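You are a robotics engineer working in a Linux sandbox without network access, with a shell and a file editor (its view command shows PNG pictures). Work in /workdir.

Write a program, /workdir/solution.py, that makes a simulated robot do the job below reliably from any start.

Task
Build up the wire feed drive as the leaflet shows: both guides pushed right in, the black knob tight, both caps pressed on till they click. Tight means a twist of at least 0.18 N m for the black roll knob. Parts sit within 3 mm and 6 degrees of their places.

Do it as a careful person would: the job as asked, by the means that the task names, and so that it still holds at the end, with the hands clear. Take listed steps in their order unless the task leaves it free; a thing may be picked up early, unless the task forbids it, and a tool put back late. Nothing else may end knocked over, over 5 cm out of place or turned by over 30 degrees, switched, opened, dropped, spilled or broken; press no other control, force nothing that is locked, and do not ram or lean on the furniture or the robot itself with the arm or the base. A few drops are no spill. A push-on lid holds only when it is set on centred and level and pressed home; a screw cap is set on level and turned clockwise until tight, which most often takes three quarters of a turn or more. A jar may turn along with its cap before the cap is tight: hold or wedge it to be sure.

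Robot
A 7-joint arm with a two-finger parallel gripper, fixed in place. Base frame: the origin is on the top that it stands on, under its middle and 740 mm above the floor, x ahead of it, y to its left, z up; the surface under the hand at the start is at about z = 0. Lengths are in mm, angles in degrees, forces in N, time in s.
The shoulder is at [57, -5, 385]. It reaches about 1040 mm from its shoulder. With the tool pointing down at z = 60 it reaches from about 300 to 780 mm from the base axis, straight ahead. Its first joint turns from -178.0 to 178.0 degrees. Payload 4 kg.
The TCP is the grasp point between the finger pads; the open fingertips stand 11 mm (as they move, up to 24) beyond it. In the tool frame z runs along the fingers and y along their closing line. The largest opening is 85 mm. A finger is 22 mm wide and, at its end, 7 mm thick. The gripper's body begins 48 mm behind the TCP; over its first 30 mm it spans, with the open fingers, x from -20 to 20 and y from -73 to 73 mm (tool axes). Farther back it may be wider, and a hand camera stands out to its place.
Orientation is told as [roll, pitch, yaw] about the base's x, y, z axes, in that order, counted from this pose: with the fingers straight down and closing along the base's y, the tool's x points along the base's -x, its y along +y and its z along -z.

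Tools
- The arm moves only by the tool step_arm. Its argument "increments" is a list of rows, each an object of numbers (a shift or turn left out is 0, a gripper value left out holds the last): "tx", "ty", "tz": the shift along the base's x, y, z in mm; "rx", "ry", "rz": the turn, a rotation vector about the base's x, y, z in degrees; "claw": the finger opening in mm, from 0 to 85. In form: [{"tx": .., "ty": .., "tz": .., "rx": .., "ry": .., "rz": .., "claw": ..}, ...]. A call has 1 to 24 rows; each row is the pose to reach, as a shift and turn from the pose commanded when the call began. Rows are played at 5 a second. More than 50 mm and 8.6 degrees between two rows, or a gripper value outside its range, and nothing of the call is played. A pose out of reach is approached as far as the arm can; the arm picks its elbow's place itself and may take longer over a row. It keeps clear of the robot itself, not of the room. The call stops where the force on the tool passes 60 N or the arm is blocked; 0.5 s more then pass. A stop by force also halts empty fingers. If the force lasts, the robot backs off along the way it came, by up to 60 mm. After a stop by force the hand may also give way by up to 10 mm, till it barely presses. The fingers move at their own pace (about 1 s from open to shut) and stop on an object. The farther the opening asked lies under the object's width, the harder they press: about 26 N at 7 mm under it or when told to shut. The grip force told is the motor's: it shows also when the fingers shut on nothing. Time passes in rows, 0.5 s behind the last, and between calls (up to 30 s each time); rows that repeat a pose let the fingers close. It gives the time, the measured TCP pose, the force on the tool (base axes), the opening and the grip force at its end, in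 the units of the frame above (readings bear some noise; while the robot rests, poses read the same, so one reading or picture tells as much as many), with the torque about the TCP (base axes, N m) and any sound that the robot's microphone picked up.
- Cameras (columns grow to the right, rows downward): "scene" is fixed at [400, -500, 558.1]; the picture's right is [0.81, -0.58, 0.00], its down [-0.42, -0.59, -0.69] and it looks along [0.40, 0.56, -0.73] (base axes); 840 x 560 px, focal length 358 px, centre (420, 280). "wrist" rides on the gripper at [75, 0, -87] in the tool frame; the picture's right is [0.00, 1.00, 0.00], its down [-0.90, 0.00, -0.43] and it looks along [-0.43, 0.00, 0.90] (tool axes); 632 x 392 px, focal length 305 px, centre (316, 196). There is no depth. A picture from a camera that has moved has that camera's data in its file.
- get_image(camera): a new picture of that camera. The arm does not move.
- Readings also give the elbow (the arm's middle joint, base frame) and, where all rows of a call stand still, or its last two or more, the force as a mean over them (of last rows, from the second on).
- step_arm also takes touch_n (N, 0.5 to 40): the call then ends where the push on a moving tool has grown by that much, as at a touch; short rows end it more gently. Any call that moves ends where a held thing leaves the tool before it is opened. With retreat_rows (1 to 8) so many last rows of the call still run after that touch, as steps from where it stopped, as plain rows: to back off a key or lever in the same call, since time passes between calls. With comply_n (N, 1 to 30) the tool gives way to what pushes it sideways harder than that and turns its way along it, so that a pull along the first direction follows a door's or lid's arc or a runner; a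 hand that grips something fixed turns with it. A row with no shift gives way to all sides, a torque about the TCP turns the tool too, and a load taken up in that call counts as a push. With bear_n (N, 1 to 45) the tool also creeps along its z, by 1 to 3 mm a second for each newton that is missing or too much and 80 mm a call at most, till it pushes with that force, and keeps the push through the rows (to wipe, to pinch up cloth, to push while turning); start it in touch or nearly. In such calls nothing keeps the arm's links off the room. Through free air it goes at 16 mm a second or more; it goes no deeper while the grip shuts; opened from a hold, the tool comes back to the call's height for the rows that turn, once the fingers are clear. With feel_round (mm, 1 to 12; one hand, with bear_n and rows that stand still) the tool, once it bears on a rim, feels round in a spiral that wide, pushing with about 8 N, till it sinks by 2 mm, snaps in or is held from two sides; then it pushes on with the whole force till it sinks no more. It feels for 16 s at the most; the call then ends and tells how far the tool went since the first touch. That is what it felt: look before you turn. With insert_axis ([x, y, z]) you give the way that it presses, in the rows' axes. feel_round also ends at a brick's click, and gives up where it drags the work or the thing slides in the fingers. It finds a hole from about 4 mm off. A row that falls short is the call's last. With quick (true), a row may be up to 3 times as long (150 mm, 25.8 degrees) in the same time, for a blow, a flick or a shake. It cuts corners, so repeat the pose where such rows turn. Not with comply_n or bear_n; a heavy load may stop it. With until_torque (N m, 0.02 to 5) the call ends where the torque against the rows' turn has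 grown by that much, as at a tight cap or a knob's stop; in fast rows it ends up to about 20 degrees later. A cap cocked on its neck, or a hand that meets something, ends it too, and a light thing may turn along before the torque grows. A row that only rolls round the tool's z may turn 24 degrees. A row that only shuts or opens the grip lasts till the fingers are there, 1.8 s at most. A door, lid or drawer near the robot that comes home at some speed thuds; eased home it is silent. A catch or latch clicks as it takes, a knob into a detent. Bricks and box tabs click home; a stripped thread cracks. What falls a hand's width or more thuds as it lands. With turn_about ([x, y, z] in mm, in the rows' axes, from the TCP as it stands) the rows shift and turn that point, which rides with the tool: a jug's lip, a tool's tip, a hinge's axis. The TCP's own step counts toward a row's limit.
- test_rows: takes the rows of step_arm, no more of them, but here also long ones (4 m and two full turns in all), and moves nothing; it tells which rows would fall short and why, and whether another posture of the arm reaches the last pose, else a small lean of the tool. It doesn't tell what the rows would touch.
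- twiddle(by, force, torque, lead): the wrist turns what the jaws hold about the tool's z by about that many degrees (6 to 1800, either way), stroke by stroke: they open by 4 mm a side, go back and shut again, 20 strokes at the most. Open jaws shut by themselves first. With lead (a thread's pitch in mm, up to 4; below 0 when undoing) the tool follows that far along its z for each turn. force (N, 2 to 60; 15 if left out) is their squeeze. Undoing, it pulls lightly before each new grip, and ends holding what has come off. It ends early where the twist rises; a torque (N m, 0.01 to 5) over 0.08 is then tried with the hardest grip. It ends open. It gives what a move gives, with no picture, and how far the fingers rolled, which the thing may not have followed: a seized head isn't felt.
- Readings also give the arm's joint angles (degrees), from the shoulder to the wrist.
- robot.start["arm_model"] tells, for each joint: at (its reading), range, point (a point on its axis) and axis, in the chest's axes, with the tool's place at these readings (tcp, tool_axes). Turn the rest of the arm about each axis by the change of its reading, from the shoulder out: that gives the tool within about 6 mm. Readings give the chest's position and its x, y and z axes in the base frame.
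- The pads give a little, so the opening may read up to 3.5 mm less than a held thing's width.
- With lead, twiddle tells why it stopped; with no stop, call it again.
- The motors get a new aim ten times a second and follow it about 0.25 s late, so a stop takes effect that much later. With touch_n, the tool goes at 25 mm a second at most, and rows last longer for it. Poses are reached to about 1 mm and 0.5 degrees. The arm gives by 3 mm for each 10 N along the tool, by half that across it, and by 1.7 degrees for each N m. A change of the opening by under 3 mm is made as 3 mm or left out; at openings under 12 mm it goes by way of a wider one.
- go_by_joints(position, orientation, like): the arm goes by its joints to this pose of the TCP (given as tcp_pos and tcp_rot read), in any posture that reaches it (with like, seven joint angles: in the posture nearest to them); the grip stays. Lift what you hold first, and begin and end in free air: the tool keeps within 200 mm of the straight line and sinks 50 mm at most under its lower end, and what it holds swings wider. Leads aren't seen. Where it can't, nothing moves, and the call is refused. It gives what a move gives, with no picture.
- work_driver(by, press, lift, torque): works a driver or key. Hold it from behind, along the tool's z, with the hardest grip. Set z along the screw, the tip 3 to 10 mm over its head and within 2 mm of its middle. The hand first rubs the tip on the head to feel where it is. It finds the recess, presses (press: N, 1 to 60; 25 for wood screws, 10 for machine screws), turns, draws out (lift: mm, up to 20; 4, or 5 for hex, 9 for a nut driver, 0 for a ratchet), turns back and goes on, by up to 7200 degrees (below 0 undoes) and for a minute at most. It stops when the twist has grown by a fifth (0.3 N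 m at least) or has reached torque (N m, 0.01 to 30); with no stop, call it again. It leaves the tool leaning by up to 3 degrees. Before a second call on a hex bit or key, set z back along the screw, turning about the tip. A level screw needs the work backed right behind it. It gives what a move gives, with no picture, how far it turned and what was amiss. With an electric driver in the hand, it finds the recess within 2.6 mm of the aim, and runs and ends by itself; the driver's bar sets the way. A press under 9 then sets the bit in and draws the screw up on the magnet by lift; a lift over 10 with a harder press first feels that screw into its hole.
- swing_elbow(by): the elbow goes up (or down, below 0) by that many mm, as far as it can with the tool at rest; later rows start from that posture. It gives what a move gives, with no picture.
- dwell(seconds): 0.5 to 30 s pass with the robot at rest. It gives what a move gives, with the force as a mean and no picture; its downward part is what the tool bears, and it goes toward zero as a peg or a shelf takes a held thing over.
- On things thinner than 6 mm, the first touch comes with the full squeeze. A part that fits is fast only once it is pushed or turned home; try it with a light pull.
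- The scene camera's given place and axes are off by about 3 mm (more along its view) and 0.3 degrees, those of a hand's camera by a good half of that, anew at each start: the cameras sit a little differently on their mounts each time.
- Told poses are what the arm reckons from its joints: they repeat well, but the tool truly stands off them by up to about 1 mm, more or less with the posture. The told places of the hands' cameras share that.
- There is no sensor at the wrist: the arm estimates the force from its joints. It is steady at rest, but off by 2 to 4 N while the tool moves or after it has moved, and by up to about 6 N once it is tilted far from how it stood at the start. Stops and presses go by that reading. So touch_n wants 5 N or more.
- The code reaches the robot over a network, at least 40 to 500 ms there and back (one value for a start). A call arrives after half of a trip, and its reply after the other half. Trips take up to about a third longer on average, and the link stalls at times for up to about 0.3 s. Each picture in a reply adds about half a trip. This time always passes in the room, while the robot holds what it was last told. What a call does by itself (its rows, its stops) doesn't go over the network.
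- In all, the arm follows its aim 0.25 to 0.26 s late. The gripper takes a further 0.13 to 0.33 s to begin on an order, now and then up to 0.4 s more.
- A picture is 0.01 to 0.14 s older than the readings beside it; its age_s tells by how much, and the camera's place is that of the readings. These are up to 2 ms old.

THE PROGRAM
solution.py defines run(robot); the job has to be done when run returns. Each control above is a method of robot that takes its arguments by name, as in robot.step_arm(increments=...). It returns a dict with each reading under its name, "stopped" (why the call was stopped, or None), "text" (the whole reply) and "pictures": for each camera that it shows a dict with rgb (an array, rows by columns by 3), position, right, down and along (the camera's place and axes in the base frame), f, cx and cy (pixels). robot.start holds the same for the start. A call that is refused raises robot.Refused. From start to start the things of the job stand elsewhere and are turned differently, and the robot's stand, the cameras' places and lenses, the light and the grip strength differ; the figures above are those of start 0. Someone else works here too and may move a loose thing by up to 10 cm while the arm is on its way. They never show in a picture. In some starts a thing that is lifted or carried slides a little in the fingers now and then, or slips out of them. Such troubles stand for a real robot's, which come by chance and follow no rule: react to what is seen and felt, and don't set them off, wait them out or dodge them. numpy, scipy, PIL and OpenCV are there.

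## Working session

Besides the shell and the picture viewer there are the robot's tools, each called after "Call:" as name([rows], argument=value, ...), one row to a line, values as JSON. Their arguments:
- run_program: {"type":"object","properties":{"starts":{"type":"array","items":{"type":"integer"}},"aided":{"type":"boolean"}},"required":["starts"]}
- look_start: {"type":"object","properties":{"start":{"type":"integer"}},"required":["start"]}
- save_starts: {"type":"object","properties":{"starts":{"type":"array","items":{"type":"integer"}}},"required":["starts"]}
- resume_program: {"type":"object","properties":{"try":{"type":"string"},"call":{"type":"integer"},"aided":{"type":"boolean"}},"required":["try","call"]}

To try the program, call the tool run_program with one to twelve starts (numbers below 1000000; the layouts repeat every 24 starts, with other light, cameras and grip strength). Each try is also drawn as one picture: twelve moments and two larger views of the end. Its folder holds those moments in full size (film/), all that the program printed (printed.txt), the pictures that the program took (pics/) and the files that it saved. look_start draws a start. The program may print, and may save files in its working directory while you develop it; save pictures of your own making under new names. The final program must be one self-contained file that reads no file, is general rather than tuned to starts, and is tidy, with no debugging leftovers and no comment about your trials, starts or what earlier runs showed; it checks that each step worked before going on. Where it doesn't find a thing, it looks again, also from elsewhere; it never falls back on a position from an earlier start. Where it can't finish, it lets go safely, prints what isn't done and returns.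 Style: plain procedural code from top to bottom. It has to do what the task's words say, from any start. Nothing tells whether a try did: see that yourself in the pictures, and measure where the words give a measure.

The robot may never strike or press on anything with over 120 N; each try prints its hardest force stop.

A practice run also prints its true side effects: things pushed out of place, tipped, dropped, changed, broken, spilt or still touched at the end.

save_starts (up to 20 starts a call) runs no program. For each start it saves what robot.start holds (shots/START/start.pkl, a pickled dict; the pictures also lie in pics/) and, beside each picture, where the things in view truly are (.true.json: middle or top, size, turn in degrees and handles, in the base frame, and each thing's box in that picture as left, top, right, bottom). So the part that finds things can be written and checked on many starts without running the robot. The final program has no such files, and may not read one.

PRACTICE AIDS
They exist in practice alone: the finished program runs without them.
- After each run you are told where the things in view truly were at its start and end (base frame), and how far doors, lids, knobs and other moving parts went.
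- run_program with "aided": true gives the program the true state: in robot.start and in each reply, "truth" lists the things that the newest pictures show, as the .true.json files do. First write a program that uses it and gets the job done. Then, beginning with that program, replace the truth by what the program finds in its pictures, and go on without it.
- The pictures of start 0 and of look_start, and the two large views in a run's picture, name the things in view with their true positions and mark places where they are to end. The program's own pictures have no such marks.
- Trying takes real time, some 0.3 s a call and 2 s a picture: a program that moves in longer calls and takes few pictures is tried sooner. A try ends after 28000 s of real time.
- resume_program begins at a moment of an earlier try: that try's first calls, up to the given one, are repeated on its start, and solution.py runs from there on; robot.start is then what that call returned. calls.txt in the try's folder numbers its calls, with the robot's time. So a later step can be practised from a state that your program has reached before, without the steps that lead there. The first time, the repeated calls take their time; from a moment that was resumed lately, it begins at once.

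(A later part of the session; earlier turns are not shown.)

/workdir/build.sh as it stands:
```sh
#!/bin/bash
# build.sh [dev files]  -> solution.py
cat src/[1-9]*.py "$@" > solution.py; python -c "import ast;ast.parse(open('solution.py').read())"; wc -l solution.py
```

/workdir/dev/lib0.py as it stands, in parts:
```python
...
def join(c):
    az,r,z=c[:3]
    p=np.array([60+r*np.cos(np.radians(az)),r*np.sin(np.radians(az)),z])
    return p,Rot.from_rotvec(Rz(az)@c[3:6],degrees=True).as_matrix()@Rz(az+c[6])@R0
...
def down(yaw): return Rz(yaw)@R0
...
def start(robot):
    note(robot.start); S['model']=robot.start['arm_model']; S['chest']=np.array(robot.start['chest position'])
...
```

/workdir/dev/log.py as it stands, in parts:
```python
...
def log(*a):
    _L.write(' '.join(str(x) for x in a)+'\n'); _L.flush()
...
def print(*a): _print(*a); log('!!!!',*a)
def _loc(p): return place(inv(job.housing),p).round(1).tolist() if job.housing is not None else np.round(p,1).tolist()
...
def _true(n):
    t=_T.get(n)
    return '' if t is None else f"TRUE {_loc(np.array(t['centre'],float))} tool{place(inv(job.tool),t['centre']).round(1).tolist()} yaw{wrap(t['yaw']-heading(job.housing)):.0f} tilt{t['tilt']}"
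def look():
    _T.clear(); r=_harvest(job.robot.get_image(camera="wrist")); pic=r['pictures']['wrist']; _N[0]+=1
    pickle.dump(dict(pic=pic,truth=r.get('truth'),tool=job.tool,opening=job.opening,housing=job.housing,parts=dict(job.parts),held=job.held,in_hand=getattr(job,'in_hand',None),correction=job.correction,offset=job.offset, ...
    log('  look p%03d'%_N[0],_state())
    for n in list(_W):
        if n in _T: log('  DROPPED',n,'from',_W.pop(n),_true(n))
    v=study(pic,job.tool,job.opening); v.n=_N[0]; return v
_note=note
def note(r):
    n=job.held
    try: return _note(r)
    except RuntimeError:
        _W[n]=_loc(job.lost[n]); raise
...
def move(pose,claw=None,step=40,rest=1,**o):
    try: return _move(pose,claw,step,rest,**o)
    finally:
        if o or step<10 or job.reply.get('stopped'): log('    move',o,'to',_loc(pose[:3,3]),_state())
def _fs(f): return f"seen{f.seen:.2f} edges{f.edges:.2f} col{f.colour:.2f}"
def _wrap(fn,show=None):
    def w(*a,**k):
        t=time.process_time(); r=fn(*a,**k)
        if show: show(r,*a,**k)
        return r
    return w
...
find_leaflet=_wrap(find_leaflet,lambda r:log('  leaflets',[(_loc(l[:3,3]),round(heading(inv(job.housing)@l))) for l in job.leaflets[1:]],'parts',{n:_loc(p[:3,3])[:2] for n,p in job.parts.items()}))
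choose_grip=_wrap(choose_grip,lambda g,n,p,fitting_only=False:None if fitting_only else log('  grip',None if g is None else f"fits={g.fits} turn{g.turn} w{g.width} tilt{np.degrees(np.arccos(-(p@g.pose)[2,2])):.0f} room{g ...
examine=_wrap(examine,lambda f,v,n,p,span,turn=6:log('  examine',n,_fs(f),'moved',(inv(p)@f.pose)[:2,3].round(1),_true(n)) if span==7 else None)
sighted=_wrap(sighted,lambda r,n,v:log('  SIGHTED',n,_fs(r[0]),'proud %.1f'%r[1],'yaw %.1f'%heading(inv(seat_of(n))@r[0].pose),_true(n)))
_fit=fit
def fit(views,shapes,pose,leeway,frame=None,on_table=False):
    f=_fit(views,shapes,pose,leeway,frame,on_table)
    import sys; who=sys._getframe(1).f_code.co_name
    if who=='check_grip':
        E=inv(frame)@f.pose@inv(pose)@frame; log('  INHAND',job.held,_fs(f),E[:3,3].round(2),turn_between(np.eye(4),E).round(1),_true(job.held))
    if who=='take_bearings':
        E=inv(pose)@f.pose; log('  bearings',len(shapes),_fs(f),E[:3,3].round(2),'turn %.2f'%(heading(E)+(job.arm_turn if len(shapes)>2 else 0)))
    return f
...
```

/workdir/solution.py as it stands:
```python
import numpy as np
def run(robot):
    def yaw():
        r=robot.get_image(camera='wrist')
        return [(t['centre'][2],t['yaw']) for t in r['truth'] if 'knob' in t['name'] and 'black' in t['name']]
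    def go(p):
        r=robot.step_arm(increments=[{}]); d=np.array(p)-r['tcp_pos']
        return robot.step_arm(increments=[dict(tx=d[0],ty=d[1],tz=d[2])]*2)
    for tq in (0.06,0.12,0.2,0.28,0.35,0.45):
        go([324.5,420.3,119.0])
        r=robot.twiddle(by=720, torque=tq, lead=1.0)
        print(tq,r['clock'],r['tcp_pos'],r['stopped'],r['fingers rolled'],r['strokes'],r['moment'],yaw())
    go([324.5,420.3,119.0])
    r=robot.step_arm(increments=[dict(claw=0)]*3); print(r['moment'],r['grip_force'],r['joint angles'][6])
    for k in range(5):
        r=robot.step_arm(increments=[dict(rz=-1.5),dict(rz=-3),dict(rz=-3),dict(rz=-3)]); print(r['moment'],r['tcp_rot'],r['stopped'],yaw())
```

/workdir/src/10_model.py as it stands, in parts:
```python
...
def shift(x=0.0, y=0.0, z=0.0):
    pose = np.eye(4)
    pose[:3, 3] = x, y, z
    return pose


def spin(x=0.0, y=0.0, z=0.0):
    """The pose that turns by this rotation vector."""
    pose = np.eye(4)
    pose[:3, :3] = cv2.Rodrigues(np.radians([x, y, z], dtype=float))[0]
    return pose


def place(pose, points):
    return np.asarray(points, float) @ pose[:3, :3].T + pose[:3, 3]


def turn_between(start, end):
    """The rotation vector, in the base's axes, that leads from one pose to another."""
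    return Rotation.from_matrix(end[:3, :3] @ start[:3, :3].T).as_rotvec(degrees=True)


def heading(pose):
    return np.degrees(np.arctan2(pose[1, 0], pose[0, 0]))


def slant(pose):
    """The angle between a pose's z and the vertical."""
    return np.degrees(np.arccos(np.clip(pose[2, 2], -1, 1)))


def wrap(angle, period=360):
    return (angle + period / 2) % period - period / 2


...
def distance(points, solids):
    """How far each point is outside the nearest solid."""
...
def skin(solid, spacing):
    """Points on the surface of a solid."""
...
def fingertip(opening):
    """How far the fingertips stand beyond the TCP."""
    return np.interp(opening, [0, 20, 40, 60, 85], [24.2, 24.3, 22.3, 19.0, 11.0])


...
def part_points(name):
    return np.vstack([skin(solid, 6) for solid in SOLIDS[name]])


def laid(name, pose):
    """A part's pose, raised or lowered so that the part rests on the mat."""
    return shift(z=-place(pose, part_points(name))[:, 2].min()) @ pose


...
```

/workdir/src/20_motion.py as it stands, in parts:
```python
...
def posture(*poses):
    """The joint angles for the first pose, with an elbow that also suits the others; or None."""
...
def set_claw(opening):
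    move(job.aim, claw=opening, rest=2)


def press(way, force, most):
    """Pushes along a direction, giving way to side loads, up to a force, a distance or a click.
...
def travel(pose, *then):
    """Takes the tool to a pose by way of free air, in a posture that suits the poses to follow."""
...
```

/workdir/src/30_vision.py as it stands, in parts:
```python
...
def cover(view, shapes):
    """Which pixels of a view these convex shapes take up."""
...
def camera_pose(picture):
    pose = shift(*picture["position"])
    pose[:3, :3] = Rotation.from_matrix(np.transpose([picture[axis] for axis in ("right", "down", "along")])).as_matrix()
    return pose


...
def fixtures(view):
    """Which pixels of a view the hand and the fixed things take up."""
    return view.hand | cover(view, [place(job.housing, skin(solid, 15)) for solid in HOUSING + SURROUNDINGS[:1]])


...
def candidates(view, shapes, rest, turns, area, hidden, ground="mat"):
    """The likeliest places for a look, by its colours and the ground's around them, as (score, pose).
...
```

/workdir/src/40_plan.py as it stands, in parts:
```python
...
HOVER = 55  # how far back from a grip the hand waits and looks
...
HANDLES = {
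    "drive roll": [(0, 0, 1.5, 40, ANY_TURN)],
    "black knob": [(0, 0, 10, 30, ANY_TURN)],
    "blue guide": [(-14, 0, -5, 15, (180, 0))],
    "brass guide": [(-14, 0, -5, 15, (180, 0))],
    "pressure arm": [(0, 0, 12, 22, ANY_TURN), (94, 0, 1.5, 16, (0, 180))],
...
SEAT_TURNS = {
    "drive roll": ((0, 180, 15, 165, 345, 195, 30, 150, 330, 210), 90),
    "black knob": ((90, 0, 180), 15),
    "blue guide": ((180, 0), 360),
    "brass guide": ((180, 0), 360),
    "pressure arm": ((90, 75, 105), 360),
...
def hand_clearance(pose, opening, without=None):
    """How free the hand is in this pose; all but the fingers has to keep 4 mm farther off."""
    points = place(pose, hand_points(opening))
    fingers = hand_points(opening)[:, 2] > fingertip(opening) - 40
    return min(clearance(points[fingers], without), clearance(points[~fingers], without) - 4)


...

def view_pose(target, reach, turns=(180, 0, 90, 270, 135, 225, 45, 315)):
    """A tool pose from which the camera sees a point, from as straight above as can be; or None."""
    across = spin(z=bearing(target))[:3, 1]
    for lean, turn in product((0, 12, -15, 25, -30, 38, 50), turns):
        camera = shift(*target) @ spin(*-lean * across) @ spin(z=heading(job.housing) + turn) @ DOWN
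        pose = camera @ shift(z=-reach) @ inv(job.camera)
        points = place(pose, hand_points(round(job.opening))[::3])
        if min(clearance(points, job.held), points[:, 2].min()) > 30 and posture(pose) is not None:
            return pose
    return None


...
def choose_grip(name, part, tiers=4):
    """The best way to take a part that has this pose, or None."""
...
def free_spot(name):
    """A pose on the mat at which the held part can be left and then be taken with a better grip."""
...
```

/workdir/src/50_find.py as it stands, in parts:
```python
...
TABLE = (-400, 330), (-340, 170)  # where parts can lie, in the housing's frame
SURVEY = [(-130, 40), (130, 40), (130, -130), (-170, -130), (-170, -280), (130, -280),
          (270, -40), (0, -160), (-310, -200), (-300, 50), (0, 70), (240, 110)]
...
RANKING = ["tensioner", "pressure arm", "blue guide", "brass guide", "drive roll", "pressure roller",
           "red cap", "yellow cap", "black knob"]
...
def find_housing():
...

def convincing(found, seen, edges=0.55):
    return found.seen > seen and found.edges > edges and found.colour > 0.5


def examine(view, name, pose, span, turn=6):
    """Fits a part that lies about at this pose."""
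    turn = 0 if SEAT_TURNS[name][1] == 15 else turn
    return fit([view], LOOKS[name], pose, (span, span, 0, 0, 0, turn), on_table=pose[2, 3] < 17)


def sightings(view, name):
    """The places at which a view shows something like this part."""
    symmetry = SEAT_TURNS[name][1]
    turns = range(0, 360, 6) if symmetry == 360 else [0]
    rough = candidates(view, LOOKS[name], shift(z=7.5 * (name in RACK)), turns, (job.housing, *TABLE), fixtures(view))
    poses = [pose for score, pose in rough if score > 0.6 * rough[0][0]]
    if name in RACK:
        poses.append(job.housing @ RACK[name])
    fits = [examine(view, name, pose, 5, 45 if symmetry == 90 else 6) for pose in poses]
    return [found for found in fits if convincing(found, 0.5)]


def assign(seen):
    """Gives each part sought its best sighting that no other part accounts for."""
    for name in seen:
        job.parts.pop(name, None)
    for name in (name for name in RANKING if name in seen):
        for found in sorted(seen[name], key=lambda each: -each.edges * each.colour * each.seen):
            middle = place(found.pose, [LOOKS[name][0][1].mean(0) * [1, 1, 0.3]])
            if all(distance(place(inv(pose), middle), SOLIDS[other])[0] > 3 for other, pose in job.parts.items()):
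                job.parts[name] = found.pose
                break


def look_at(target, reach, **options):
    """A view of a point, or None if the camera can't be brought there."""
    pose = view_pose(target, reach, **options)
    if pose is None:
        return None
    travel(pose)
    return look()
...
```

View /workdir/start0/pics/000_scene.png

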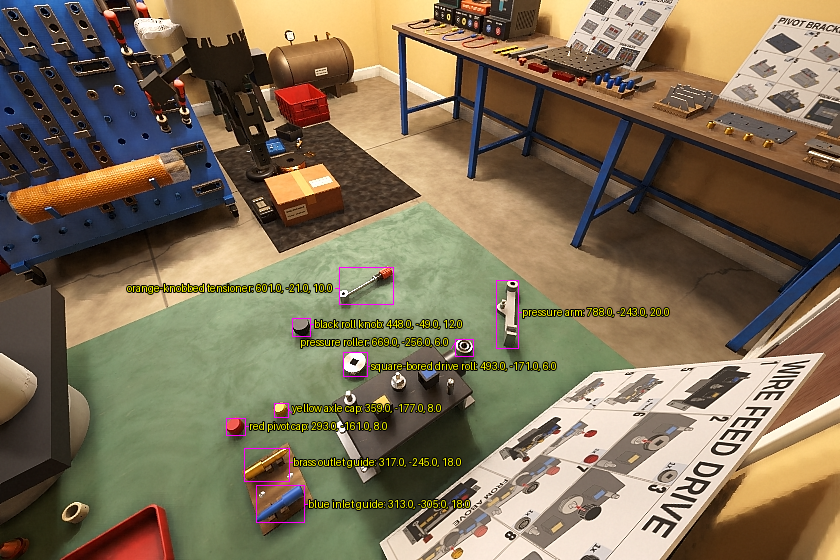

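```bash
cd /workdir && cat dev/aid.py dev/ds.py dev/stats.py pk.py; ls runs | tail -30; ls runs/020_start44 | head -50; cat dev/t12.py dev/t11.py
```

```text
import pickle, time
SHORT={'square-bored drive roll':'drive roll','pressure arm':'pressure arm','pressure roller':'pressure roller','blue inlet guide':'blue guide','brass outlet guide':'brass guide','orange-knobbed tensioner':'tensioner','black roll knob':'black knob','red pivot cap':'red cap','yellow axle cap':'yellow cap'}
def true_poses(things):
    out={}
    for t in things or []:
        n=SHORT.get(t['name'])
        if not n: continue
        c=np.array(t['centre'],float); P=shift(*c)@spin(z=t['yaw'])
        h=t['size'][2]/2
        if n=='pressure arm': P=P@shift(-64.5,7.3,-19.5)
        elif n=='tensioner': P=P@spin(z=90)@shift(-53.3,0,-10)
        elif n=='blue guide': P=P@spin(z=90)@shift(-6,0,0)
        elif n=='brass guide': P=P@spin(z=90)@shift(-6,0,0)
        else: P=P@shift(z=-h)
        out[n]=P
    return out
def brief(tag=''):
    r=job.reply
    loc=place(inv(job.housing),job.tool[:3,3]).round(1) if job.housing is not None else ''
    print(f"{tag:14s} t{r['clock']} H{loc} F{r['force']} M{r['moment']} w{r['grip_width']}/{r['grip_force']} q{np.round(r['joint angles']).astype(int).tolist()} stop={str(r['stopped'])[:60]}", {k:v for k,v in r.items() if k not in ('stopped','text','clock','tcp_pos','tcp_rot','force','moment','grip_width','grip_force','joint angles','elbow','chest position','chest axes','truth','pictures','taken','mean force',"joints allow a turn about the tool's z of") and not k.startswith('stopped')} or '')
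def snap(name):
    r=job.robot.get_image(camera='wrist'); pic=r['pictures']['wrist']
    pickle.dump(dict(pic=pic,truth=r.get('truth'),tool=job.tool,opening=job.opening,housing=job.housing,parts=dict(job.parts),held=job.held,in_hand=job.in_hand),open(name+'.pkl','wb'))
    return r
def begin(robot):
    job.robot=robot; job.housing=None; job.parts={}; job.held=None; job.in_hand=None; job.leaflet_foot=45
    note(robot.start); job.aim=job.tool
np.set_printoptions(suppress=True,linewidth=200)
def begin(robot):
    job.robot=robot; job.housing=None; job.parts={}; job.held=None; job.in_hand=None; job.leaflets=[]
    job.arm_model=robot.start['arm_model']; job.chest=robot.start['chest position']
    note(robot.start); job.aim=job.tool
    p=robot.start['pictures']['wrist']; C=shift(*p['position']); C[:3,:3]=Rotation.from_matrix(np.array([p['right'],p['down'],p['along']]).T).as_matrix()
    job.camera=inv(job.tool)@C
def true_leaflets(things):
    out=[]
    for t in things or []:
        if 'leaflet' in t['name']:
            out.append(shift(t['centre'][0],t['centre'][1],0)@spin(z=t['yaw'])@shift(y=-t['size'][1]/2)@spin(x=-27))
    return out
def true_housing(parts):
    b,c=parts['blue guide'],parts['brass guide']
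    H=spin(z=heading(b)); H[:3,3]=(b[:3,3]+c[:3,3])/2; H=H@shift(-206,20,0); H[2,3]=0; return H
import pickle,glob,sys,time,types,os
from PIL import Image
def ld(f): return pickle.load(open(f,'rb'))
DS=sorted(glob.glob('runs/014_start2[49]')+glob.glob('runs/014_start31')+glob.glob('runs/015_start*'))
def tile(ims,cols,out):
    h=max(i.shape[0] for i in ims)+2;w=max(i.shape[1] for i in ims)+2
    M=np.zeros((h*((len(ims)+cols-1)//cols),w*cols,3),np.uint8)
    for k,i in enumerate(ims):
        if i.ndim==2: i=np.dstack([np.clip(i*255,0,255)]*3)
        M[(k//cols)*h:(k//cols)*h+i.shape[0],(k%cols)*w:(k%cols)*w+i.shape[1]]=i
    Image.fromarray(M).save(out)
def view_of(s):
    v=study(s['pic'],s['tool'],s['opening']); v.rgb=s['pic']['rgb']; return v
def draw(v,shapes,pose,zoom=4,half=60,col=(255,0,255),at=None):
    spots,_=outline(v,shapes,pose); px=project(v,place(pose,spots)); c=(px.min(0)+px.max(0))/2 if at is None else project(v,at)
    M=np.array([[zoom,0,(half-c[0])*zoom],[0,zoom,(half-c[1])*zoom]],float)
    im=cv2.warpAffine(v.rgb,M,(int(2*half*zoom),int(2*half*zoom)),flags=cv2.INTER_CUBIC)
    for p in px@M[:,:2].T+M[:,2]: cv2.circle(im,tuple(np.rint(p).astype(int).tolist()),0 if zoom<3 else 1,col,-1)
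    return im
def reset():
    job.offset=np.eye(4); job.correction=np.eye(4); job.mat=np.array([4.8,4.97,4.65]); job.housing=None; job.parts={}
def load_state(f):
    s=ld(f)
    if not hasattr(job,'mat'): job.mat=np.array([4.8,4.97,4.65])
    job.correction=s['correction']; job.offset=s.get('offset',np.eye(4)); job.camera=s.get('camera'); job.housing=s['housing']; job.parts=dict(s['parts']); job.tool=s['tool']; job.opening=s['opening']
    job.held=s['held']; job.in_hand=s['in_hand']; job.placed=s['placed']; job.arm_turn=s['arm_turn']; job.leaflets=s['leaflets']
    return s,view_of(s)
def fs(f): return f"seen{f.seen:.2f} edges{f.edges:.2f} col{f.colour:.2f}"
import re,sys,glob,collections,numpy as np
logs=[f for a in sys.argv[1:] for f in glob.glob(f'runs/{a}_start*/log.txt')]
D=collections.defaultdict(list)
for f in logs:
    for l in open(f):
        m=re.match(r'\s+(SIGHTED|examine|INHAND) (.+?) seen([\d.]+) edges([\d.]+) col([\d.]+) (?:proud (\S+))?',l)
        if m: D[m[1],m[2]].append([float(m[3]),float(m[4]),float(m[5]),float(m[6] or 0)])
        m=re.match(r'\s+bearings (\d+) seen([\d.]+) edges([\d.]+) col([\d.]+) \[(.*?)\] turn (\S+)',l)
        if m and float(m[2])>0.45: D['bearings',m[1]].append([float(m[3]),*map(float,m[5].split()),float(m[6])])
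np.set_printoptions(suppress=True,precision=2,linewidth=200)
for k,a in sorted(D.items()):
    a=np.array(a); print(*k,len(a),' | '.join(' '.join('%.2f'%x for x in np.percentile(c,[0,10,50,90,100])) for c in a.T[(1 if k[0]!='bearings' else 0):] if c.any()))
import sys,pickle,numpy as np
from PIL import Image
def load(f): return pickle.load(open(f,'rb'))
if __name__=='__main__':
    cols=int(sys.argv[1]);sc=float(sys.argv[2]);out=sys.argv[3]
    ims=[Image.fromarray(load(f)['pic']['rgb']) for f in sys.argv[4:]]
    ims=[i.resize((int(i.width*sc),int(i.height*sc)),Image.LANCZOS) for i in ims]
    w,h=ims[0].size
    M=Image.new('RGB',(w*cols,h*((len(ims)+cols-1)//cols)))
    for k,i in enumerate(ims): M.paste(i,((k%cols)*w,(k//cols)*h))
    M.save(out)
013_start28
014_start24
014_start26
014_start29
014_start31
015_start25
015_start26
015_start27
015_start30
015_start32
015_start34
015_start37
015_start38
016_start25
017_start25
018_start25
019_start24
019_start25
019_start26
019_start27
020_start28
020_start29
020_start31
020_start32
020_start37
020_start38
020_start40
020_start44
021_start40
022_start40
calls.txt
film
film.png
log.txt
p001.pkl
p002.pkl
p003.pkl
p004.pkl
p005.pkl
p006.pkl
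p007.pkl
p008.pkl
p009.pkl
p010.pkl
p011.pkl
p012.pkl
p013.pkl
p014.pkl
p015.pkl
p016.pkl
p017.pkl
p018.pkl
p019.pkl
p020.pkl
p021.pkl
p022.pkl
p023.pkl
p024.pkl
p025.pkl
p026.pkl
p027.pkl
p028.pkl
p029.pkl
p030.pkl
p031.pkl
p032.pkl
p033.pkl
p034.pkl
pics
printed.txt
solution.py
import re,collections
D=collections.defaultdict(list)
for d in sorted(glob.glob('runs/019_start*')+glob.glob('runs/020_start*')):
    for f in sorted(glob.glob(d+'/p*.pkl')):
        s=ld(f)
        if not s['held']: continue
        s,v=load_state(f); job.tool=v.mount@inv(job.camera); name=job.held
        frame=job.tool@job.in_hand; frame[:3,:3]=job.tool[:3,:3]
        r=fit([v],LOOKS[name],job.tool@job.in_hand,(4,0.6,5,0,0,0),frame); e=place(inv(frame),r.pose[:3,3])
        D[name].append(f"{e[0]:.1f},{e[2]:.1f}({r.edges:.2f})")
for n,a in D.items(): print(n,*a)
def analyse(files):
    T=[];P=[]
    for f in files:
        s=ld(f); T.append(s['tool']); P.append(camera_pose(s['pic']))
    A=np.vstack([np.c_[t[:3,:3],np.eye(3)] for t in T]); b=np.concatenate([p[:3,3]-t[:3,3] for p,t in zip(P,T)])
    x,*_=np.linalg.lstsq(A,b,rcond=None); r=(A@x-b).reshape(-1,3)
    x2,*_=np.linalg.lstsq(A[:,:3],b,rcond=None); r2=(A[:,:3]@x2-b).reshape(-1,3)
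    print(files[0][5:16],len(files),'tool',x[:3].round(2),'base',x[3:].round(2),'res',r.std(0).round(2),'| tool only',x2.round(2),r2.std(0).round(2))
    return T,P,r
T,P,r=analyse(sorted(glob.glob('runs/018_start25/p*.pkl')))
for k in range(0,len(T),3): print(k+1,T[k][:3,3].round(),round(heading(T[k])),(P[k][:3,3]-place(T[k],[75,0,-87])).round(2),(inv(T[k])@P[k])[:3,3].round(2),r[k].round(2))
for d in DS: analyse(sorted(glob.glob(d+'/*.pkl')))
```

```bash
cd /workdir && grep -h -B7 -A4 "slipped out" runs/019_start27/log.txt runs/020_start32/log.txt | cut -c1-190 | head -70; grep -h DROPPED runs/*/log.txt; python dev/stats.py 019 020
```

```text
    move {'touch_n': 6} to [-100.2, -261.7, 22.8] t90.2 H[-100.7, -261.4, 26.0] F[-0.8, -1.7, 2.9] w40.1  stopped in row 12: TOUCH; the commanded pose now lies on the row's lin
TAKE drive roll t94 cpu10
  grip fits=True turn270 w40 tilt0 room34.5 open54 at [-100.0, -260.0, 0.0]
  look p011 t97.9 H[-99.8, -260.2, 78.7] F[-0.2, -0.2, 0.8] w54.1  
  examine drive roll seen1.00 edges0.86 col0.97 moved [-0.1  0.2] TRUE [-100.4, -259.6, 6.0] tool[0.7, -0.1, 72.7] yaw110 tilt0
    move {'touch_n': 8} to [-100.2, -259.9, 23.8] t102.9 H[-100.3, -260.2, 23.9] F[0.7, -1.5, 2.3] w54.1  
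    move {} to [-100.2, -259.9, 58.8] t107.4 H[-100.7, -260.2, 48.1] F[0.6, -1.2, -0.3] w0.0  stopped in row 1: the held thing left the tool; the commanded pose is 
!!!! drive roll: it slipped out of the fingers
MOUNT drive roll t107 cpu11
SEARCH drive roll t107 cpu11
  look p012 t111.1 H[-100.4, -289.9, 169.0] F[0.1, 0.7, 1.1] w0.0  
TAKE drive roll t111 cpu11
  grip fits=True turn210 w40 tilt0 room29.3 open54 at [-100.0, -259.1, 0.0]
  look p013 t117.8 H[-100.0, -259.6, 78.8] F[1.2, -1.6, 1.2] w54.4  
  examine drive roll seen1.00 edges0.87 col0.97 moved [-0.3 -0.2] TRUE [-100.4, -259.6, 6.0] tool[-0.5, -0.3, 72.8] yaw109 tilt0
    move {'touch_n': 8} to [-100.2, -259.3, 23.8] t123.1 H[-100.1, -259.4, 23.7] F[-0.2, -1.7, 2.9] w54.4  
PUT_ON_PIN drive roll t128 cpu12
!!!! drive roll: it slipped out of the fingers
MOUNT drive roll t137 cpu12
SEARCH drive roll t137 cpu12
  look p014 t143.6 H[-35.1, -121.9, 168.7] F[-1.4, -0.1, 2.0] w0.0  
TAKE drive roll t144 cpu13
--
MOUNT black knob t186 cpu16
TAKE black knob t186 cpu16
  grip fits=True turn75 w30 tilt0 room19.1 open44 at [33.7, -113.2, -0.2]
  look p018 t196.2 H[34.0, -113.0, 88.1] F[-0.7, 0.0, 1.9] w44.9  
  examine black knob seen1.00 edges0.67 col0.86 moved [1.4 0.3] TRUE [35.2, -113.8, 11.8] tool[0.3, -1.4, 76.3] yaw34 tilt0
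    move {'touch_n': 8} to [35.0, -112.9, 33.1] t201.3 H[34.7, -112.7, 32.5] F[1.7, -0.8, 2.7] w44.9  
PUT_ON_PIN black knob t206 cpu17
!!!! black knob: it slipped out of the fingers
MOUNT black knob t208 cpu17
SEARCH black knob t208 cpu17
  look p019 t220.2 H[38.0, -141.6, 168.6] F[-1.1, -0.8, 2.3] w0.0  
TAKE black knob t220 cpu17
--
MOUNT brass guide t387 cpu14
TAKE brass guide t387 cpu14
  grip fits=True turn180 w15 tilt0 room6.8 open29 at [208.7, -47.4, 17.9]
  look p025 t403.2 H[222.8, -46.9, 92.6] F[-0.2, -0.2, 2.1] w28.9  
  examine brass guide seen1.00 edges0.73 col0.79 moved [0.1 1.7] TRUE [202.9, -49.1, 17.7] tool[20.2, -1.3, 74.8] yaw90 tilt90
    move {'touch_n': 8} to [222.7, -48.9, 37.2] t407.0 H[222.7, -49.1, 37.2] F[-0.5, 0.4, 2.1] w28.9  
PUT_IN_BORE brass guide t411 cpu14
!!!! brass guide: it slipped out of the fingers
MOUNT brass guide t414 cpu14
SEARCH brass guide t414 cpu14
  look p026 t423.8 H[114.3, -38.9, 168.4] F[-0.9, -1.2, 1.1] w0.0  
  DROPPED brass guide from [114.0, -9.0, 156.1] TRUE [140.8, 2.8, 7.7] tool[-31.4, 26.1, 163.1] yaw85 tilt90
  DROPPED brass guide from [114.0, -9.0, 156.1] TRUE [140.8, 2.8, 7.7] tool[-31.4, 26.1, 163.1] yaw85 tilt90
INHAND black knob 12 0.36 0.42 0.60 0.70 0.72 | 0.79 0.90 0.92 0.93 0.93
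INHAND blue guide 11 0.65 0.76 0.85 0.89 0.91 | 0.75 0.75 0.79 0.80 0.81
INHAND brass guide 10 0.59 0.67 0.72 0.76 0.79 | 0.68 0.68 0.71 0.74 0.74
INHAND drive roll 16 0.44 0.61 0.79 0.85 0.88 | 0.99 1.00 1.00 1.00 1.00
INHAND pressure arm 10 0.57 0.63 0.70 0.76 0.76 | 0.99 0.99 1.00 1.00 1.00
INHAND pressure roller 9 0.80 0.82 0.84 0.85 0.86 | 0.99 0.99 1.00 1.00 1.00
INHAND red cap 10 0.76 0.79 0.82 0.87 0.87 | 0.99 0.99 0.99 1.00 1.00
INHAND tensioner 9 0.62 0.65 0.69 0.73 0.75 | 0.88 0.89 0.90 0.92 0.92
INHAND yellow cap 9 0.82 0.82 0.85 0.88 0.89 | 0.90 0.91 0.92 0.94 0.94
SIGHTED black knob 27 0.19 0.28 0.56 0.66 0.73 | 0.53 0.68 0.88 0.92 0.93 | -1.30 -0.80 2.80 7.98 9.90
SIGHTED blue guide 22 0.45 0.49 0.53 0.56 0.57 | 0.83 0.84 0.86 0.88 0.89 | -0.10 0.10 0.30 0.49 0.70
SIGHTED brass guide 20 0.33 0.34 0.38 0.41 0.45 | 0.70 0.71 0.74 0.77 0.78 | -0.40 -0.31 0.10 0.51 0.60
SIGHTED drive roll 12 0.73 0.76 0.81 0.84 0.86 | 1.00 1.00 1.00 1.00 1.00 | 0.40 0.42 0.80 1.09 1.30
SIGHTED pressure arm 10 0.73 0.74 0.80 0.82 0.83 | 0.99 0.99 0.99 1.00 1.00 | 0.10 0.10 0.30 0.40 0.40
SIGHTED pressure roller 9 0.71 0.73 0.76 0.78 0.80 | 1.00 1.00 1.00 1.00 1.00 | 0.00 0.08 0.30 1.24 1.40
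SIGHTED red cap 20 0.65 0.67 0.72 0.77 0.78 | 0.99 0.99 0.99 1.00 1.00 | 0.30 0.76 1.40 2.01 2.50
SIGHTED tensioner 9 0.63 0.68 0.73 0.77 0.77 | 0.92 0.92 0.93 0.93 0.93 | -0.70 0.02 0.50 0.92 1.00
SIGHTED yellow cap 18 0.69 0.70 0.78 0.82 0.84 | 0.92 0.94 0.95 0.97 0.98 | -0.20 0.47 1.40 2.66 2.90
bearings 2 152 0.78 0.90 0.95 0.97 0.99 | -0.58 -0.25 0.00 0.29 0.60 | -0.76 -0.39 -0.01 0.33 0.93 | -1.82 -0.41 0.02 0.46 1.11
bearings 6 87 0.49 0.56 0.62 0.77 0.84 | -0.28 -0.08 0.20 0.49 0.95
examine black knob 17 0.02 0.56 0.65 0.79 0.83 | 0.00 0.68 0.82 0.88 0.91
examine blue guide 11 0.74 0.77 0.86 0.89 0.90 | 0.91 0.91 0.91 0.92 0.92
examine brass guide 16 0.50 0.56 0.70 0.77 0.79 | 0.64 0.68 0.80 0.83 0.87
examine drive roll 21 0.65 0.70 0.83 0.89 0.95 | 0.90 0.92 0.94 0.99 1.00
examine pressure arm 12 0.60 0.65 0.69 0.80 0.82 | 0.76 0.78 0.95 0.99 0.99
examine pressure roller 10 0.80 0.82 0.84 0.87 0.90 | 0.86 0.88 0.91 0.97 0.97
examine red cap 14 0.61 0.67 0.74 0.88 0.89 | 0.94 0.97 0.99 0.99 1.00
examine tensioner 13 0.57 0.61 0.67 0.75 0.75 | 0.64 0.68 0.77 0.82 0.87
examine yellow cap 10 0.74 0.77 0.79 0.81 0.83 | 0.87 0.90 1.00 1.00 1.00
```

```bash
cd /workdir && python - <<'EOF'
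s=open('src/50_find.py').read()
a=s.index('def convincing(')
s=s[:a]+'''def convincing(found, seen, edges=0.55):
    return found.seen > seen and found.edges > edges and found.colour > 0.5


def merit(found):
    return found.edges * found.colour * min(found.seen + 0.3, 1)


def is_round(name, pose):
    """Whether a part that lies like this looks the same however it is turned on the mat."""
    return SEAT_TURNS[name][1] < 360 and abs(pose[2, 2]) > 0.9


def examine(views, name, pose, span):
    """Fits a part that lies about at this pose."""
    square = name == "drive roll" and is_round(name, pose)
    leeway = span, span, 0, 0, 0, 8 * (square or not is_round(name, pose))
    on_table = place(pose, part_points(name))[:, 2].min() < 3
    return max((fit(views, LOOKS[name], pose @ spin(z=turn), leeway, on_table=on_table)
                for turn in (range(-45, 45, 15) if square else [0])), key=merit)


def sightings(views, name, rests, area=None):
    """The places at which the views show something like this part, lying in one of these ways."""
    poses = [job.housing @ RACK[name]] if name in RACK else []
    for rest in rests:
        turns = [0] if is_round(name, rest) else range(0, 360, 6)
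        rough = candidates(views[0], LOOKS[name], laid(name, rest), turns, area or (job.housing, *TABLE), fixtures(views[0]))
        poses += [pose for score, pose in rough if score > 0.6 * rough[0][0]]
    fits = [examine(views, name, pose, 5) for pose in poses]
    return [found for found in fits if convincing(found, 0.5, 0.45) and merit(found) > 0.36]


def middle_of(name, pose):
    return place(pose, LOOKS[name][0][1].mean(0))


def unclaimed(name, fits):
    """The fits of a part that no other part accounts for, the best first."""
    return [found for found in sorted(fits, key=merit, reverse=True)
            if all(distance(place(inv(pose), [middle_of(name, found.pose) * [1, 1, 0.5]]), SOLIDS[other])[0] > 3
                   for other, pose in job.parts.items())]


def look_at(target, reach, turn=180):
    """A view of a point, with the hand about at this turn; None if the camera can't be brought there."""
    pose = view_pose(target, reach, turn + np.array([0, 180, 90, -90, 45, -45, 135, -135]))
    if pose is None:
        return None
    travel(pose)
    return look()


def survey():
    """Looks the table over until the leaflet and all the parts are found."""
    seen = {name: [] for name in RANKING}
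    for count, spot in enumerate(SURVEY):
        view = look_at(place(job.housing, [*spot, 0]), 330)
        if view is None:
            continue
        job.survey.append(view)
        job.parts = {}
        for name, fits in seen.items():
            if name == "black knob" or not any(each.seen > 0.95 and each.edges > 0.72 for each in fits):
                fits += sightings([view], name, [np.eye(4)])
            for found in unclaimed(name, fits)[:1]:
                job.parts[name] = found.pose
        if count >= 3 and len(job.parts) == len(SEATS):
            break
    find_leaflet()


def search(name):
    """Looks for a part that isn't where it was, first around that place and then everywhere."""
    set_claw(85)
    rests = [np.eye(4)] + TIPPED.get(name, [])
    spots = [(place(job.housing, [*spot, 0]), 330, 180) for spot in SURVEY]
    if name in job.lost:
        spots[:0] = [(job.lost[name] * [1, 1, 0], reach, turn) for reach, turn in ((270, 180), (310, 0))]
    for spot in spots:
        view = look_at(*spot)
        for found in unclaimed(name, sightings([view], name, rests))[:2] if view else []:
            target = middle_of(name, found.pose)
            views = [each for each in (look_at(target, 190, turn) for turn in (180, 90)) if each] or [view]
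            for found in unclaimed(name, sightings(views, name, rests, (shift(*target[:2]), (-70, 70), (-70, 70))))[:1]:
                job.parts[name] = found.pose
                return
    raise RuntimeError("it is nowhere to be seen")
'''
open('src/50_find.py','w').write(s)

s=open('src/40_plan.py').read()
s=s.replace("def view_pose(target, reach, turns=(180, 0, 90, 270, 135, 225, 45, 315)):","def view_pose(target, reach, turns):")
open('src/40_plan.py','w').write(s)
EOF
cat > src/60_job.py <<'EOF'
# ---------------------------------------------------------------- taking a part

def step_back():
    """Draws the hand up and away from whatever is near it."""
    if job.tool[2, 3] < 150:
        move(job.aim @ shift(z=-HOVER))


def lose(name):
    job.lost[name] = job.parts.pop(name)[:3, 3]


def take(name):
    """Picks a part up from where it was last seen; False if it has to be planned anew."""
    part = job.parts[name]
    grip = choose_grip(name, part)
    if grip is None or grip.room < -1:
        lose(name)
        raise RuntimeError("the fingers can't get at it")
    pose = part @ grip.pose
    set_claw(grip.opening)
    travel(pose @ shift(z=-HOVER), pose)
    found = examine([look()], name, part, 7)
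    if found.seen < 0.3:
        view = look_at(middle_of(name, part), 220)
        found = examine([view], name, part, 7) if view else found
        travel(pose @ shift(z=-HOVER), pose)
    if not convincing(found, 0.25, 0.45):
        lose(name)
        return False
    job.parts[name], pose = found.pose, found.pose @ grip.pose
    if norm(turn_between(part, found.pose)) > 12 or hand_clearance(pose, grip.opening, name) < min(grip.room, 2) - 1:
        return False
    move(pose @ shift(z=-35))
    move(pose, step=4, touch_n=8)
    miss = place(inv(job.tool), pose[:3, 3])
    if miss[2] < 2.5:
        set_claw(0)
    if miss[2] >= 2.5 or abs(job.opening - grip.width) > 2.5:
        set_claw(grip.opening)
        step_back()
        return False
    job.held, job.grip, job.in_hand = name, grip, shift(miss[0], 0, miss[2]) @ inv(grip.pose)
    del job.parts[name]
    move(shift(z=35) @ job.aim, step=12)
    return True


def let_go(pose, gap):
    """Opens the fingers by a gap on each side; the part then has this pose."""
    name, job.held = job.held, None
    job.parts[name] = pose
    set_claw(job.opening + 2 * gap)
    step_back()


def set_down():
    """Leaves the held part at a free spot of the mat."""
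    spot = free_spot(job.held)
    pose = spot @ inv(job.in_hand)
    travel(shift(z=30) @ pose, pose)
    move(shift(z=-5) @ pose, step=3, touch_n=6)
    let_go(spot, 7)


def fetch(name):
    """Ends with the part in the hand, held as its seat needs it."""
    for _ in range(9):
        if name not in job.parts:
            search(name)
        if take(name):
            if job.grip.tier == 0:
                return
            set_down()
    raise RuntimeError("no grip on it suits its seat")


# ---------------------------------------------------------------- fitting a part

LEAD_IN = {"drive roll": 24, "black knob": 12, "pressure arm": 33, "red cap": 9, "pressure roller": 22,
           "yellow cap": 9, "tensioner": 19}  # the height over its seat at which a part meets its pin
STANDS_PROUD = {"black knob": 7.5, "red cap": 4.5, "yellow cap": 4.5}  # until it is screwed or pressed home
ON_AXLE = ("pressure roller", "yellow cap")
HEAD, CAP = 24, 16  # the length of a guide's head and the height of a cap


def seat_of(name):
    if name in ON_AXLE:
        return job.housing @ SEATS["pressure arm"] @ spin(z=job.arm_turn) @ inv(SEATS["pressure arm"]) @ SEATS[name]
    return job.housing @ SEATS[name]


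def take_bearings(view):
    """Refines the housing's pose, and the turn of its arm, as they show from where the hand now is."""
    found = fit([view], LABELS, job.housing, (1.5, 1.5, 1, 0, 0, 0))
    if convincing(found, 0.45):
        job.housing = found.pose
    if "pressure arm" in job.placed:
        seat = seat_of("pressure arm")
        found = fit([view], LOOKS["pressure arm"], seat @ spin(z=job.arm_turn), (0, 0, 0, 0, 0, 6), frame=seat)
        if found.seen > 0.4 and found.edges > 0.35:
            job.arm_turn = heading(inv(seat) @ found.pose)


def check_grip(view):
    """Measures whether the held part has turned in the fingers or slid down between them."""
    name, tool = job.held, view.mount @ inv(job.camera)
    frame = tool @ shift(*job.in_hand[:3, 3])
    turn = {"pressure arm": 3, "drive roll": 8}.get(name, 0)
    found = fit([view], LOOKS[name], tool @ job.in_hand, (4, 0.6, 0, 0, 0, turn), frame)
    sunk = 0
    if found.edges < 0.3 or abs(place(inv(frame), found.pose[:3, 3])[0]) > 1.3:
        least = max(0.9 * found.edges, 0.3)
        found = fit([view], LOOKS[name], tool @ shift(z=4) @ job.in_hand, (0.4, 0.6, 6, 0, 0, turn), frame)
        sunk = place(inv(frame), found.pose[:3, 3])[2]
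        if found.edges < least or sunk < 0:
            raise RuntimeError("it has shifted in the fingers")
    job.in_hand = shift(z=sunk) @ job.in_hand @ spin(z=heading(inv(tool @ job.in_hand) @ found.pose))
    view.hand |= cover(view, [place(tool @ job.in_hand, skin(solid, 4) * 1.05) for solid in SOLIDS[name]])


def bring(name, offset):
    """Carries the held part to an offset from its seat, looks, and gives the tool's pose at the seat."""
    turns, symmetry = SEAT_TURNS[name]
    for turn in (turn - job.grip.turn for turn in turns if wrap(turn - job.grip.turn, symmetry) == 0):
        pose = seat_of(name) @ spin(z=turn) @ inv(job.in_hand)
        waiting = seat_of(name) @ offset @ spin(z=turn) @ inv(job.in_hand)
        if posture(waiting, pose) is not None:
            travel(waiting, pose)
            view = look()
            check_grip(view)
            take_bearings(view)
            return seat_of(name) @ spin(z=turn) @ inv(job.in_hand)
    raise RuntimeError("its seat is out of reach")


def put_on_pin(name):
    """Lowers the held part onto its pin and lets go of it once it is down."""
    lead_in, enough = LEAD_IN[name], STANDS_PROUD.get(name, 1.2)
    for attempt in range(3):
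        pose = bring(name, shift(z=max(lead_in + 14, 38)))
        move(shift(z=lead_in + 10) @ pose)
        move(shift(z=lead_in + 2.5) @ pose, step=2.5, touch_n=8)
        aside = shift(*0.6 * (pose[:2, 3] - job.tool[:2, 3]))
        move(aside @ shift(z=-2) @ pose, step=2.5, touch_n=8)
        if job.tool[2, 3] - pose[2, 3] > enough and attempt:
            move(job.aim, bear_n=11, feel_round=2.5, rest=2)
        if job.tool[2, 3] - pose[2, 3] < enough and norm(job.tool[:2, 3] - pose[:2, 3]) < 3:
            return let_go(seat_of(name), 2.5)
        move(shift(z=pose[2, 3] + lead_in + 10 - job.tool[2, 3]) @ job.aim, step=4)
    raise RuntimeError("it won't go onto its pin")


def put_in_bore(name):
    """Slides the held guide into its bore as far as the grip allows and lets go of it."""
    for _ in range(2):
        pose = bring(name, shift(-42, 0, 35))
        way = seat_of(name)[:3, 0]
        move(shift(*-42 * way) @ shift(z=12) @ pose)
        move(shift(*-42 * way) @ pose, step=3, touch_n=8)
        aside = 0.6 * (pose[:3, 3] - 42 * way - job.tool[:3, 3])
        move(shift(*aside - 24 * way) @ pose, step=2.5, touch_n=7)
        left = (pose[:3, 3] - job.tool[:3, 3]) @ way
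        if left < 33.5 and left - press(way, 24, left) < 20:
            return let_go(seat_of(name), 2)
        move(shift(*-45 * way) @ pose, step=5)
    raise RuntimeError("it won't go into its bore")


def sighted(name, view):
    """Fits a part that should be at its seat; tells how far it stands proud, or None if it doesn't show."""
    seat = seat_of(name) @ spin(z=job.arm_turn * (name == "pressure arm"))
    if name in RACK:
        found, axis = fit([view], LOOKS[name], seat @ shift(-10), (14, 0.7, 0, 0, 0, 0)), [-1, 0, 0]
    else:
        leeway = 0.5, 0.5, 7, 0, 0, 0 if SEAT_TURNS[name][1] == 15 else 4
        found, axis = fit([view], LOOKS[name], seat @ shift(z=4), leeway, frame=seat), [0, 0, 1]
    edges, colour = (0.3, 0.65) if name in RACK else (0.34, 0.75) if name == "black knob" else (0.55, 0.75)
    if found.seen > 0.3 and found.edges > edges and found.colour > colour:
        return place(inv(seat), found.pose[:3, 3]) @ axis
    return None


def inspect(name):
    """Looks a part over at its seat, if need be from several sides, and tells how far it stands proud."""
    for turn in (None, 180, 90):
        view = look() if turn is None else look_at(seat_of(name)[:3, 3], 170, turn)
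        if view:
            take_bearings(view)
            proud = sighted(name, view)
            if proud is not None:
                return proud
    job.placed.remove(name)
    lose(name)
    raise RuntimeError("it isn't at its seat")


def upright_pose(position, turns):
    """A pose of the tool at this point, its fingers straight down, with the first turn that can be reached."""
    for turn in turns:
        pose = shift(*position) @ spin(z=heading(job.housing) + turn) @ DOWN
        if posture(shift(z=40) @ pose, pose) is not None:
            return pose
    raise RuntimeError("its seat is out of reach")


def push_guide(name, proud):
    """Pushes a guide right in with the shut fingers against its head."""
    seat = seat_of(name)
    way = seat[:3, 0]
    pose = upright_pose(place(seat, [-HEAD - 11, 0, fingertip(0) - 5]), heading(SEATS[name]) + np.array([180, 0]))
    behind = shift(*-(max(proud, 0) + 7) * way) @ pose
    set_claw(0)
    travel(shift(z=45) @ behind, pose)
    move(behind, step=5, touch_n=8)
    move(shift(*2 * way) @ pose, step=2.5, touch_n=6)
    for force in (24, 45):
        left = (pose[:3, 3] - job.tool[:3, 3]) @ way
        left -= press(way, force, left + 2.5)
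        if left < 0.8:
            break
    move(shift(*-5 * way) @ job.aim)
    step_back()
    if left > 1.5:
        raise RuntimeError("it won't go right in")


def press_cap(name, proud):
    """Presses on a cap with the shut fingers till it clicks."""
    pose = upright_pose(place(seat_of(name), [0, 0, CAP + fingertip(0)]), (90, 270, 0, 180))
    set_claw(0)
    travel(shift(z=proud + 12) @ pose, pose)
    move(shift(z=-2) @ pose, step=2.5, touch_n=6)
    press(np.array([0, 0, -1.0]), 52, job.tool[2, 3] - pose[2, 3] + 2.5)
    step_back()
    if not job.clicked:
        raise RuntimeError("it didn't click")


def tighten_knob():
    """Turns the knob clockwise until it has twice withstood a twist well above the one asked for."""
    _, _, tip, width, _ = HANDLES["black knob"][0]
    pose = upright_pose(place(seat_of("black knob"), [0, 0, tip + 2.5 + fingertip(width)]), (90, 0, 180))
    set_claw(width + 10)
    travel(shift(z=30) @ pose, pose)
    firm = 0
    for _ in range(8):
        move(pose, step=3, touch_n=8)
        reply = note(job.robot.twiddle(by=1800, torque=0.4, lead=1.0))
        job.aim = job.tool
        firm += any(words in str(reply["stopped"]) for words in ("twist", "too hard")) or (
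            abs(reply["fingers rolled"]) < 80 * reply["strokes"])
        if firm == 2:
            break
    step_back()
    if firm < 2:
        raise RuntimeError("it doesn't get tight")


def straighten_arm():
    """Closes the fingers on the arm's fork where that belongs, which swings the arm into line."""
    for _ in range(3):
        if -0.8 < job.arm_turn < 0.45:
            return
        pose = upright_pose(place(seat_of("pressure arm") @ spin(z=-0.15), [127, 0, 30 + fingertip(16)]), (180, 0))
        opening = min(28 + 4.5 * abs(job.arm_turn), 85)
        set_claw(opening)
        travel(shift(z=HOVER) @ pose, pose)
        move(pose, step=4, touch_n=8)
        set_claw(0)
        set_claw(opening)
        step_back()
        take_bearings(look())


def mount(name):
    """One step of the leaflet: the part is fetched, put in its place, made fast and looked over."""
    if name not in job.placed:
        if "pressure arm" in job.placed and name != "red cap":
            straighten_arm()
        fetch(name)
        job.clicked = False
        if name in RACK:
            put_in_bore(name)
        else:
            put_on_pin(name)
        job.placed.append(name)
    proud = inspect(name)
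    if name in RACK:
        push_guide(name, proud)
    elif name == "black knob":
        tighten_knob()
    elif name in STANDS_PROUD:
        press_cap(name, proud)
    if name in RACK or name in STANDS_PROUD:
        proud = inspect(name)
    if proud > 3.5:
        raise RuntimeError("it stands proud of its seat")


def carry_out(name):
    """Does one step of the leaflet, beginning it anew after a mishap; tells whether it is done."""
    job.clicked = False
    for _ in range(7):
        try:
            if job.held:
                step_back()
                set_down()
            mount(name)
            return True
        except RuntimeError as trouble:
            print(f"{name}: {trouble}")
    return False


def clear_hand():
    """Puts down whatever is still held and lifts the open hand clear."""
    try:
        if job.held:
            set_down()
    except RuntimeError:
        if job.held:
            move(shift(z=-job.tool[2, 3]) @ job.aim, step=10, touch_n=6)
            let_go(job.tool @ job.in_hand, 7)
    move(shift(z=max(240 - job.tool[2, 3], 0)) @ job.aim)
    set_claw(85)


def run(robot):
    job.robot, job.arm_model, job.chest = robot, robot.start["arm_model"], robot.start["chest position"]
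    job.housing, job.leaflets, job.survey, job.parts, job.lost, job.placed = None, [], [], {}, {}, []
    job.held, job.clicked, job.arm_turn = None, False, 0.0
    job.offset, job.correction, job.mat = np.eye(4), np.eye(4), np.array([4.8, 4.97, 4.65])
    note(robot.start)
    job.aim = job.tool
    job.camera = inv(job.tool) @ camera_pose(robot.start["pictures"]["wrist"])
    left = list(SEATS)
    try:
        find_housing()
        survey()
        for name in SEATS:
            if carry_out(name):
                left.remove(name)
            elif name not in job.placed:
                break
    except RuntimeError as trouble:
        print(f"Stopped: {trouble}")
    clear_hand()
    print(f"Not done: {', '.join(left)}." if left else "The wire feed drive is built up.")
EOF
python - <<'EOF'
s=open('/workdir/dev/log.py').read()
a=s.index('choose_grip=_wrap'); b=s.index('_fit=fit')
s=s[:a]+'''choose_grip=_wrap(choose_grip,lambda g,n,p,tiers=None:None if tiers else log('  grip',None if g is None else f"tier={g.tier} turn{g.turn} w{g.width} tilt{slant(p@g.pose@DOWN):.0f} room{g.room:.1f} open{g.opening}",'at',_loc(p[:3,3]),'slant%.0f'%slant(p)))
examine=_wrap(examine,lambda f,v,n,p,span:log('  examine',n,_fs(f),'moved',(inv(p)@f.pose)[:2,3].round(1),'%.0f'%heading(inv(p)@f.pose),_true(n)) if span==7 else None)
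def _sg(r,v,n,rests,area=None):
    if len(rests)>1 or n in job.lost: log('  sightings',n,len(v),[(_loc(f.pose[:3,3]),round(slant(f.pose)),_fs(f)) for f in sorted(r,key=merit,reverse=True)[:3]],_true(n))
sightings=_wrap(sightings,_sg)
_F=[None]
sighted=_wrap(sighted,lambda r,n,v:log('  SIGHTED',n,_fs(_F[0]),'proud %.1f'%(99 if r is None else r),'yaw %.1f'%heading(inv(seat_of(n))@_F[0].pose),_true(n)))
'''+s[b:]
s=s.replace("    f=_fit(views,shapes,pose,leeway,frame,on_table)\n","    f=_F[0]=_fit(views,shapes,pose,leeway,frame,on_table)\n")
s=s.replace("_note=note\ndef note(r):\n    n=job.held\n","_note=note\ndef note(r):\n    n=job.held\n    if 'strokes' in r: log('    twiddle',r['fingers rolled'],r['strokes'],r['moment'],str(r['stopped'])[:80])\n")
open('/workdir/dev/log.py','w').write(s)
EOF
./build.sh dev/log.py; python -m pyflakes solution.py 2>/dev/null | head; cat dev/t6.py | head -40; grep -n "strokes" runs/022_start40/printed.txt | head -5 | cut -c1-300
```

```text
1406 solution.py
CAL=ld('v/cal.pkl')
G=[slab((-82,92),(-52,50),(56,62)), rod((22,-113),(22,-25),z=28)+[0,-20.5,0], slab((-27,27),(-64,20),(4,52)), slab((92,111),(-50,50),(0,3)), slab((-101,-82),(-50,50),(0,3))]
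sel=[]
for d in DS:
    for f in sorted(glob.glob(d+'/[hs]*.pkl')):
        reset(); job.correction,job.housing=CAL[d]; s=ld(f); 
        C=camera_pose(s['pic']); c=place(inv(job.housing),C[:3,3])
        v=types.SimpleNamespace(mount=C,focus=s['pic']['f'],middle=np.array([315.5,195.5]))
        for tag,p in (('motor',[-105,-20,25]),('gear',[0,-60,25]),('right',[100,0,10]),('back',[0,50,25])):
            u=project(v,place(job.housing,p)); dd=c-p; el=np.degrees(np.arctan2(dd[2],norm(dd[:2]))); az=np.degrees(np.arctan2(dd[1],dd[0]))
            ok={'motor':c[0]<-110,'gear':c[1]<-80,'right':c[0]>110,'back':c[1]>70}[tag]
            if 50<u[0]<580 and 30<u[1]<215 and ok and place(inv(C),place(job.housing,p))[2]>0: sel.append((tag,norm(dd),el,az,f))
ims=[]
for tag,p in (('motor',[-105,-20,25]),('gear',[0,-60,25]),('right',[100,0,10])):
    L=sorted([x for x in sel if x[0]==tag],key=lambda x:x[1]+2*x[2])[:4]
    for x in L:
        print(tag,np.round(x[1:4]),x[4]); reset(); job.correction,job.housing=CAL[os.path.dirname(x[4])]; v=view_of(ld(x[4])); v.rgb=(255*(v.rgb/255)**.7).astype(np.uint8)
        ims.append(draw(v,[(None,g) for g in G],job.housing,zoom=2,half=115,at=place(job.housing,p)))
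tile(ims,4,'v/a.png')
for n in ('pressure arm','tensioner','drive roll','pressure roller'):
  k=list(SEATS).index(n); o=[]
  for d in DS:
    f=d+'/hover%d.pkl'%k
    reset(); job.correction,job.housing=CAL[d]; s=ld(f); v=view_of(s); P=true_poses(s['truth']).get(n)
    g=fit([v],LOOKS[n],P@shift(2,-2)@spin(z=3),(6,6,4,0,0,8),on_table=True); o.append((g.pose[2,3],heading(inv(P)@g.pose)))
  print(n,np.round(o,1).T)
6:0.45 433.7 [324.2, 420.6, 120.0] it turns too hard, or the strokes slip, at about 0.31 N m 439.0 7 [0.18, 0.0, -0.02] [(96.0, -33.0)]
```

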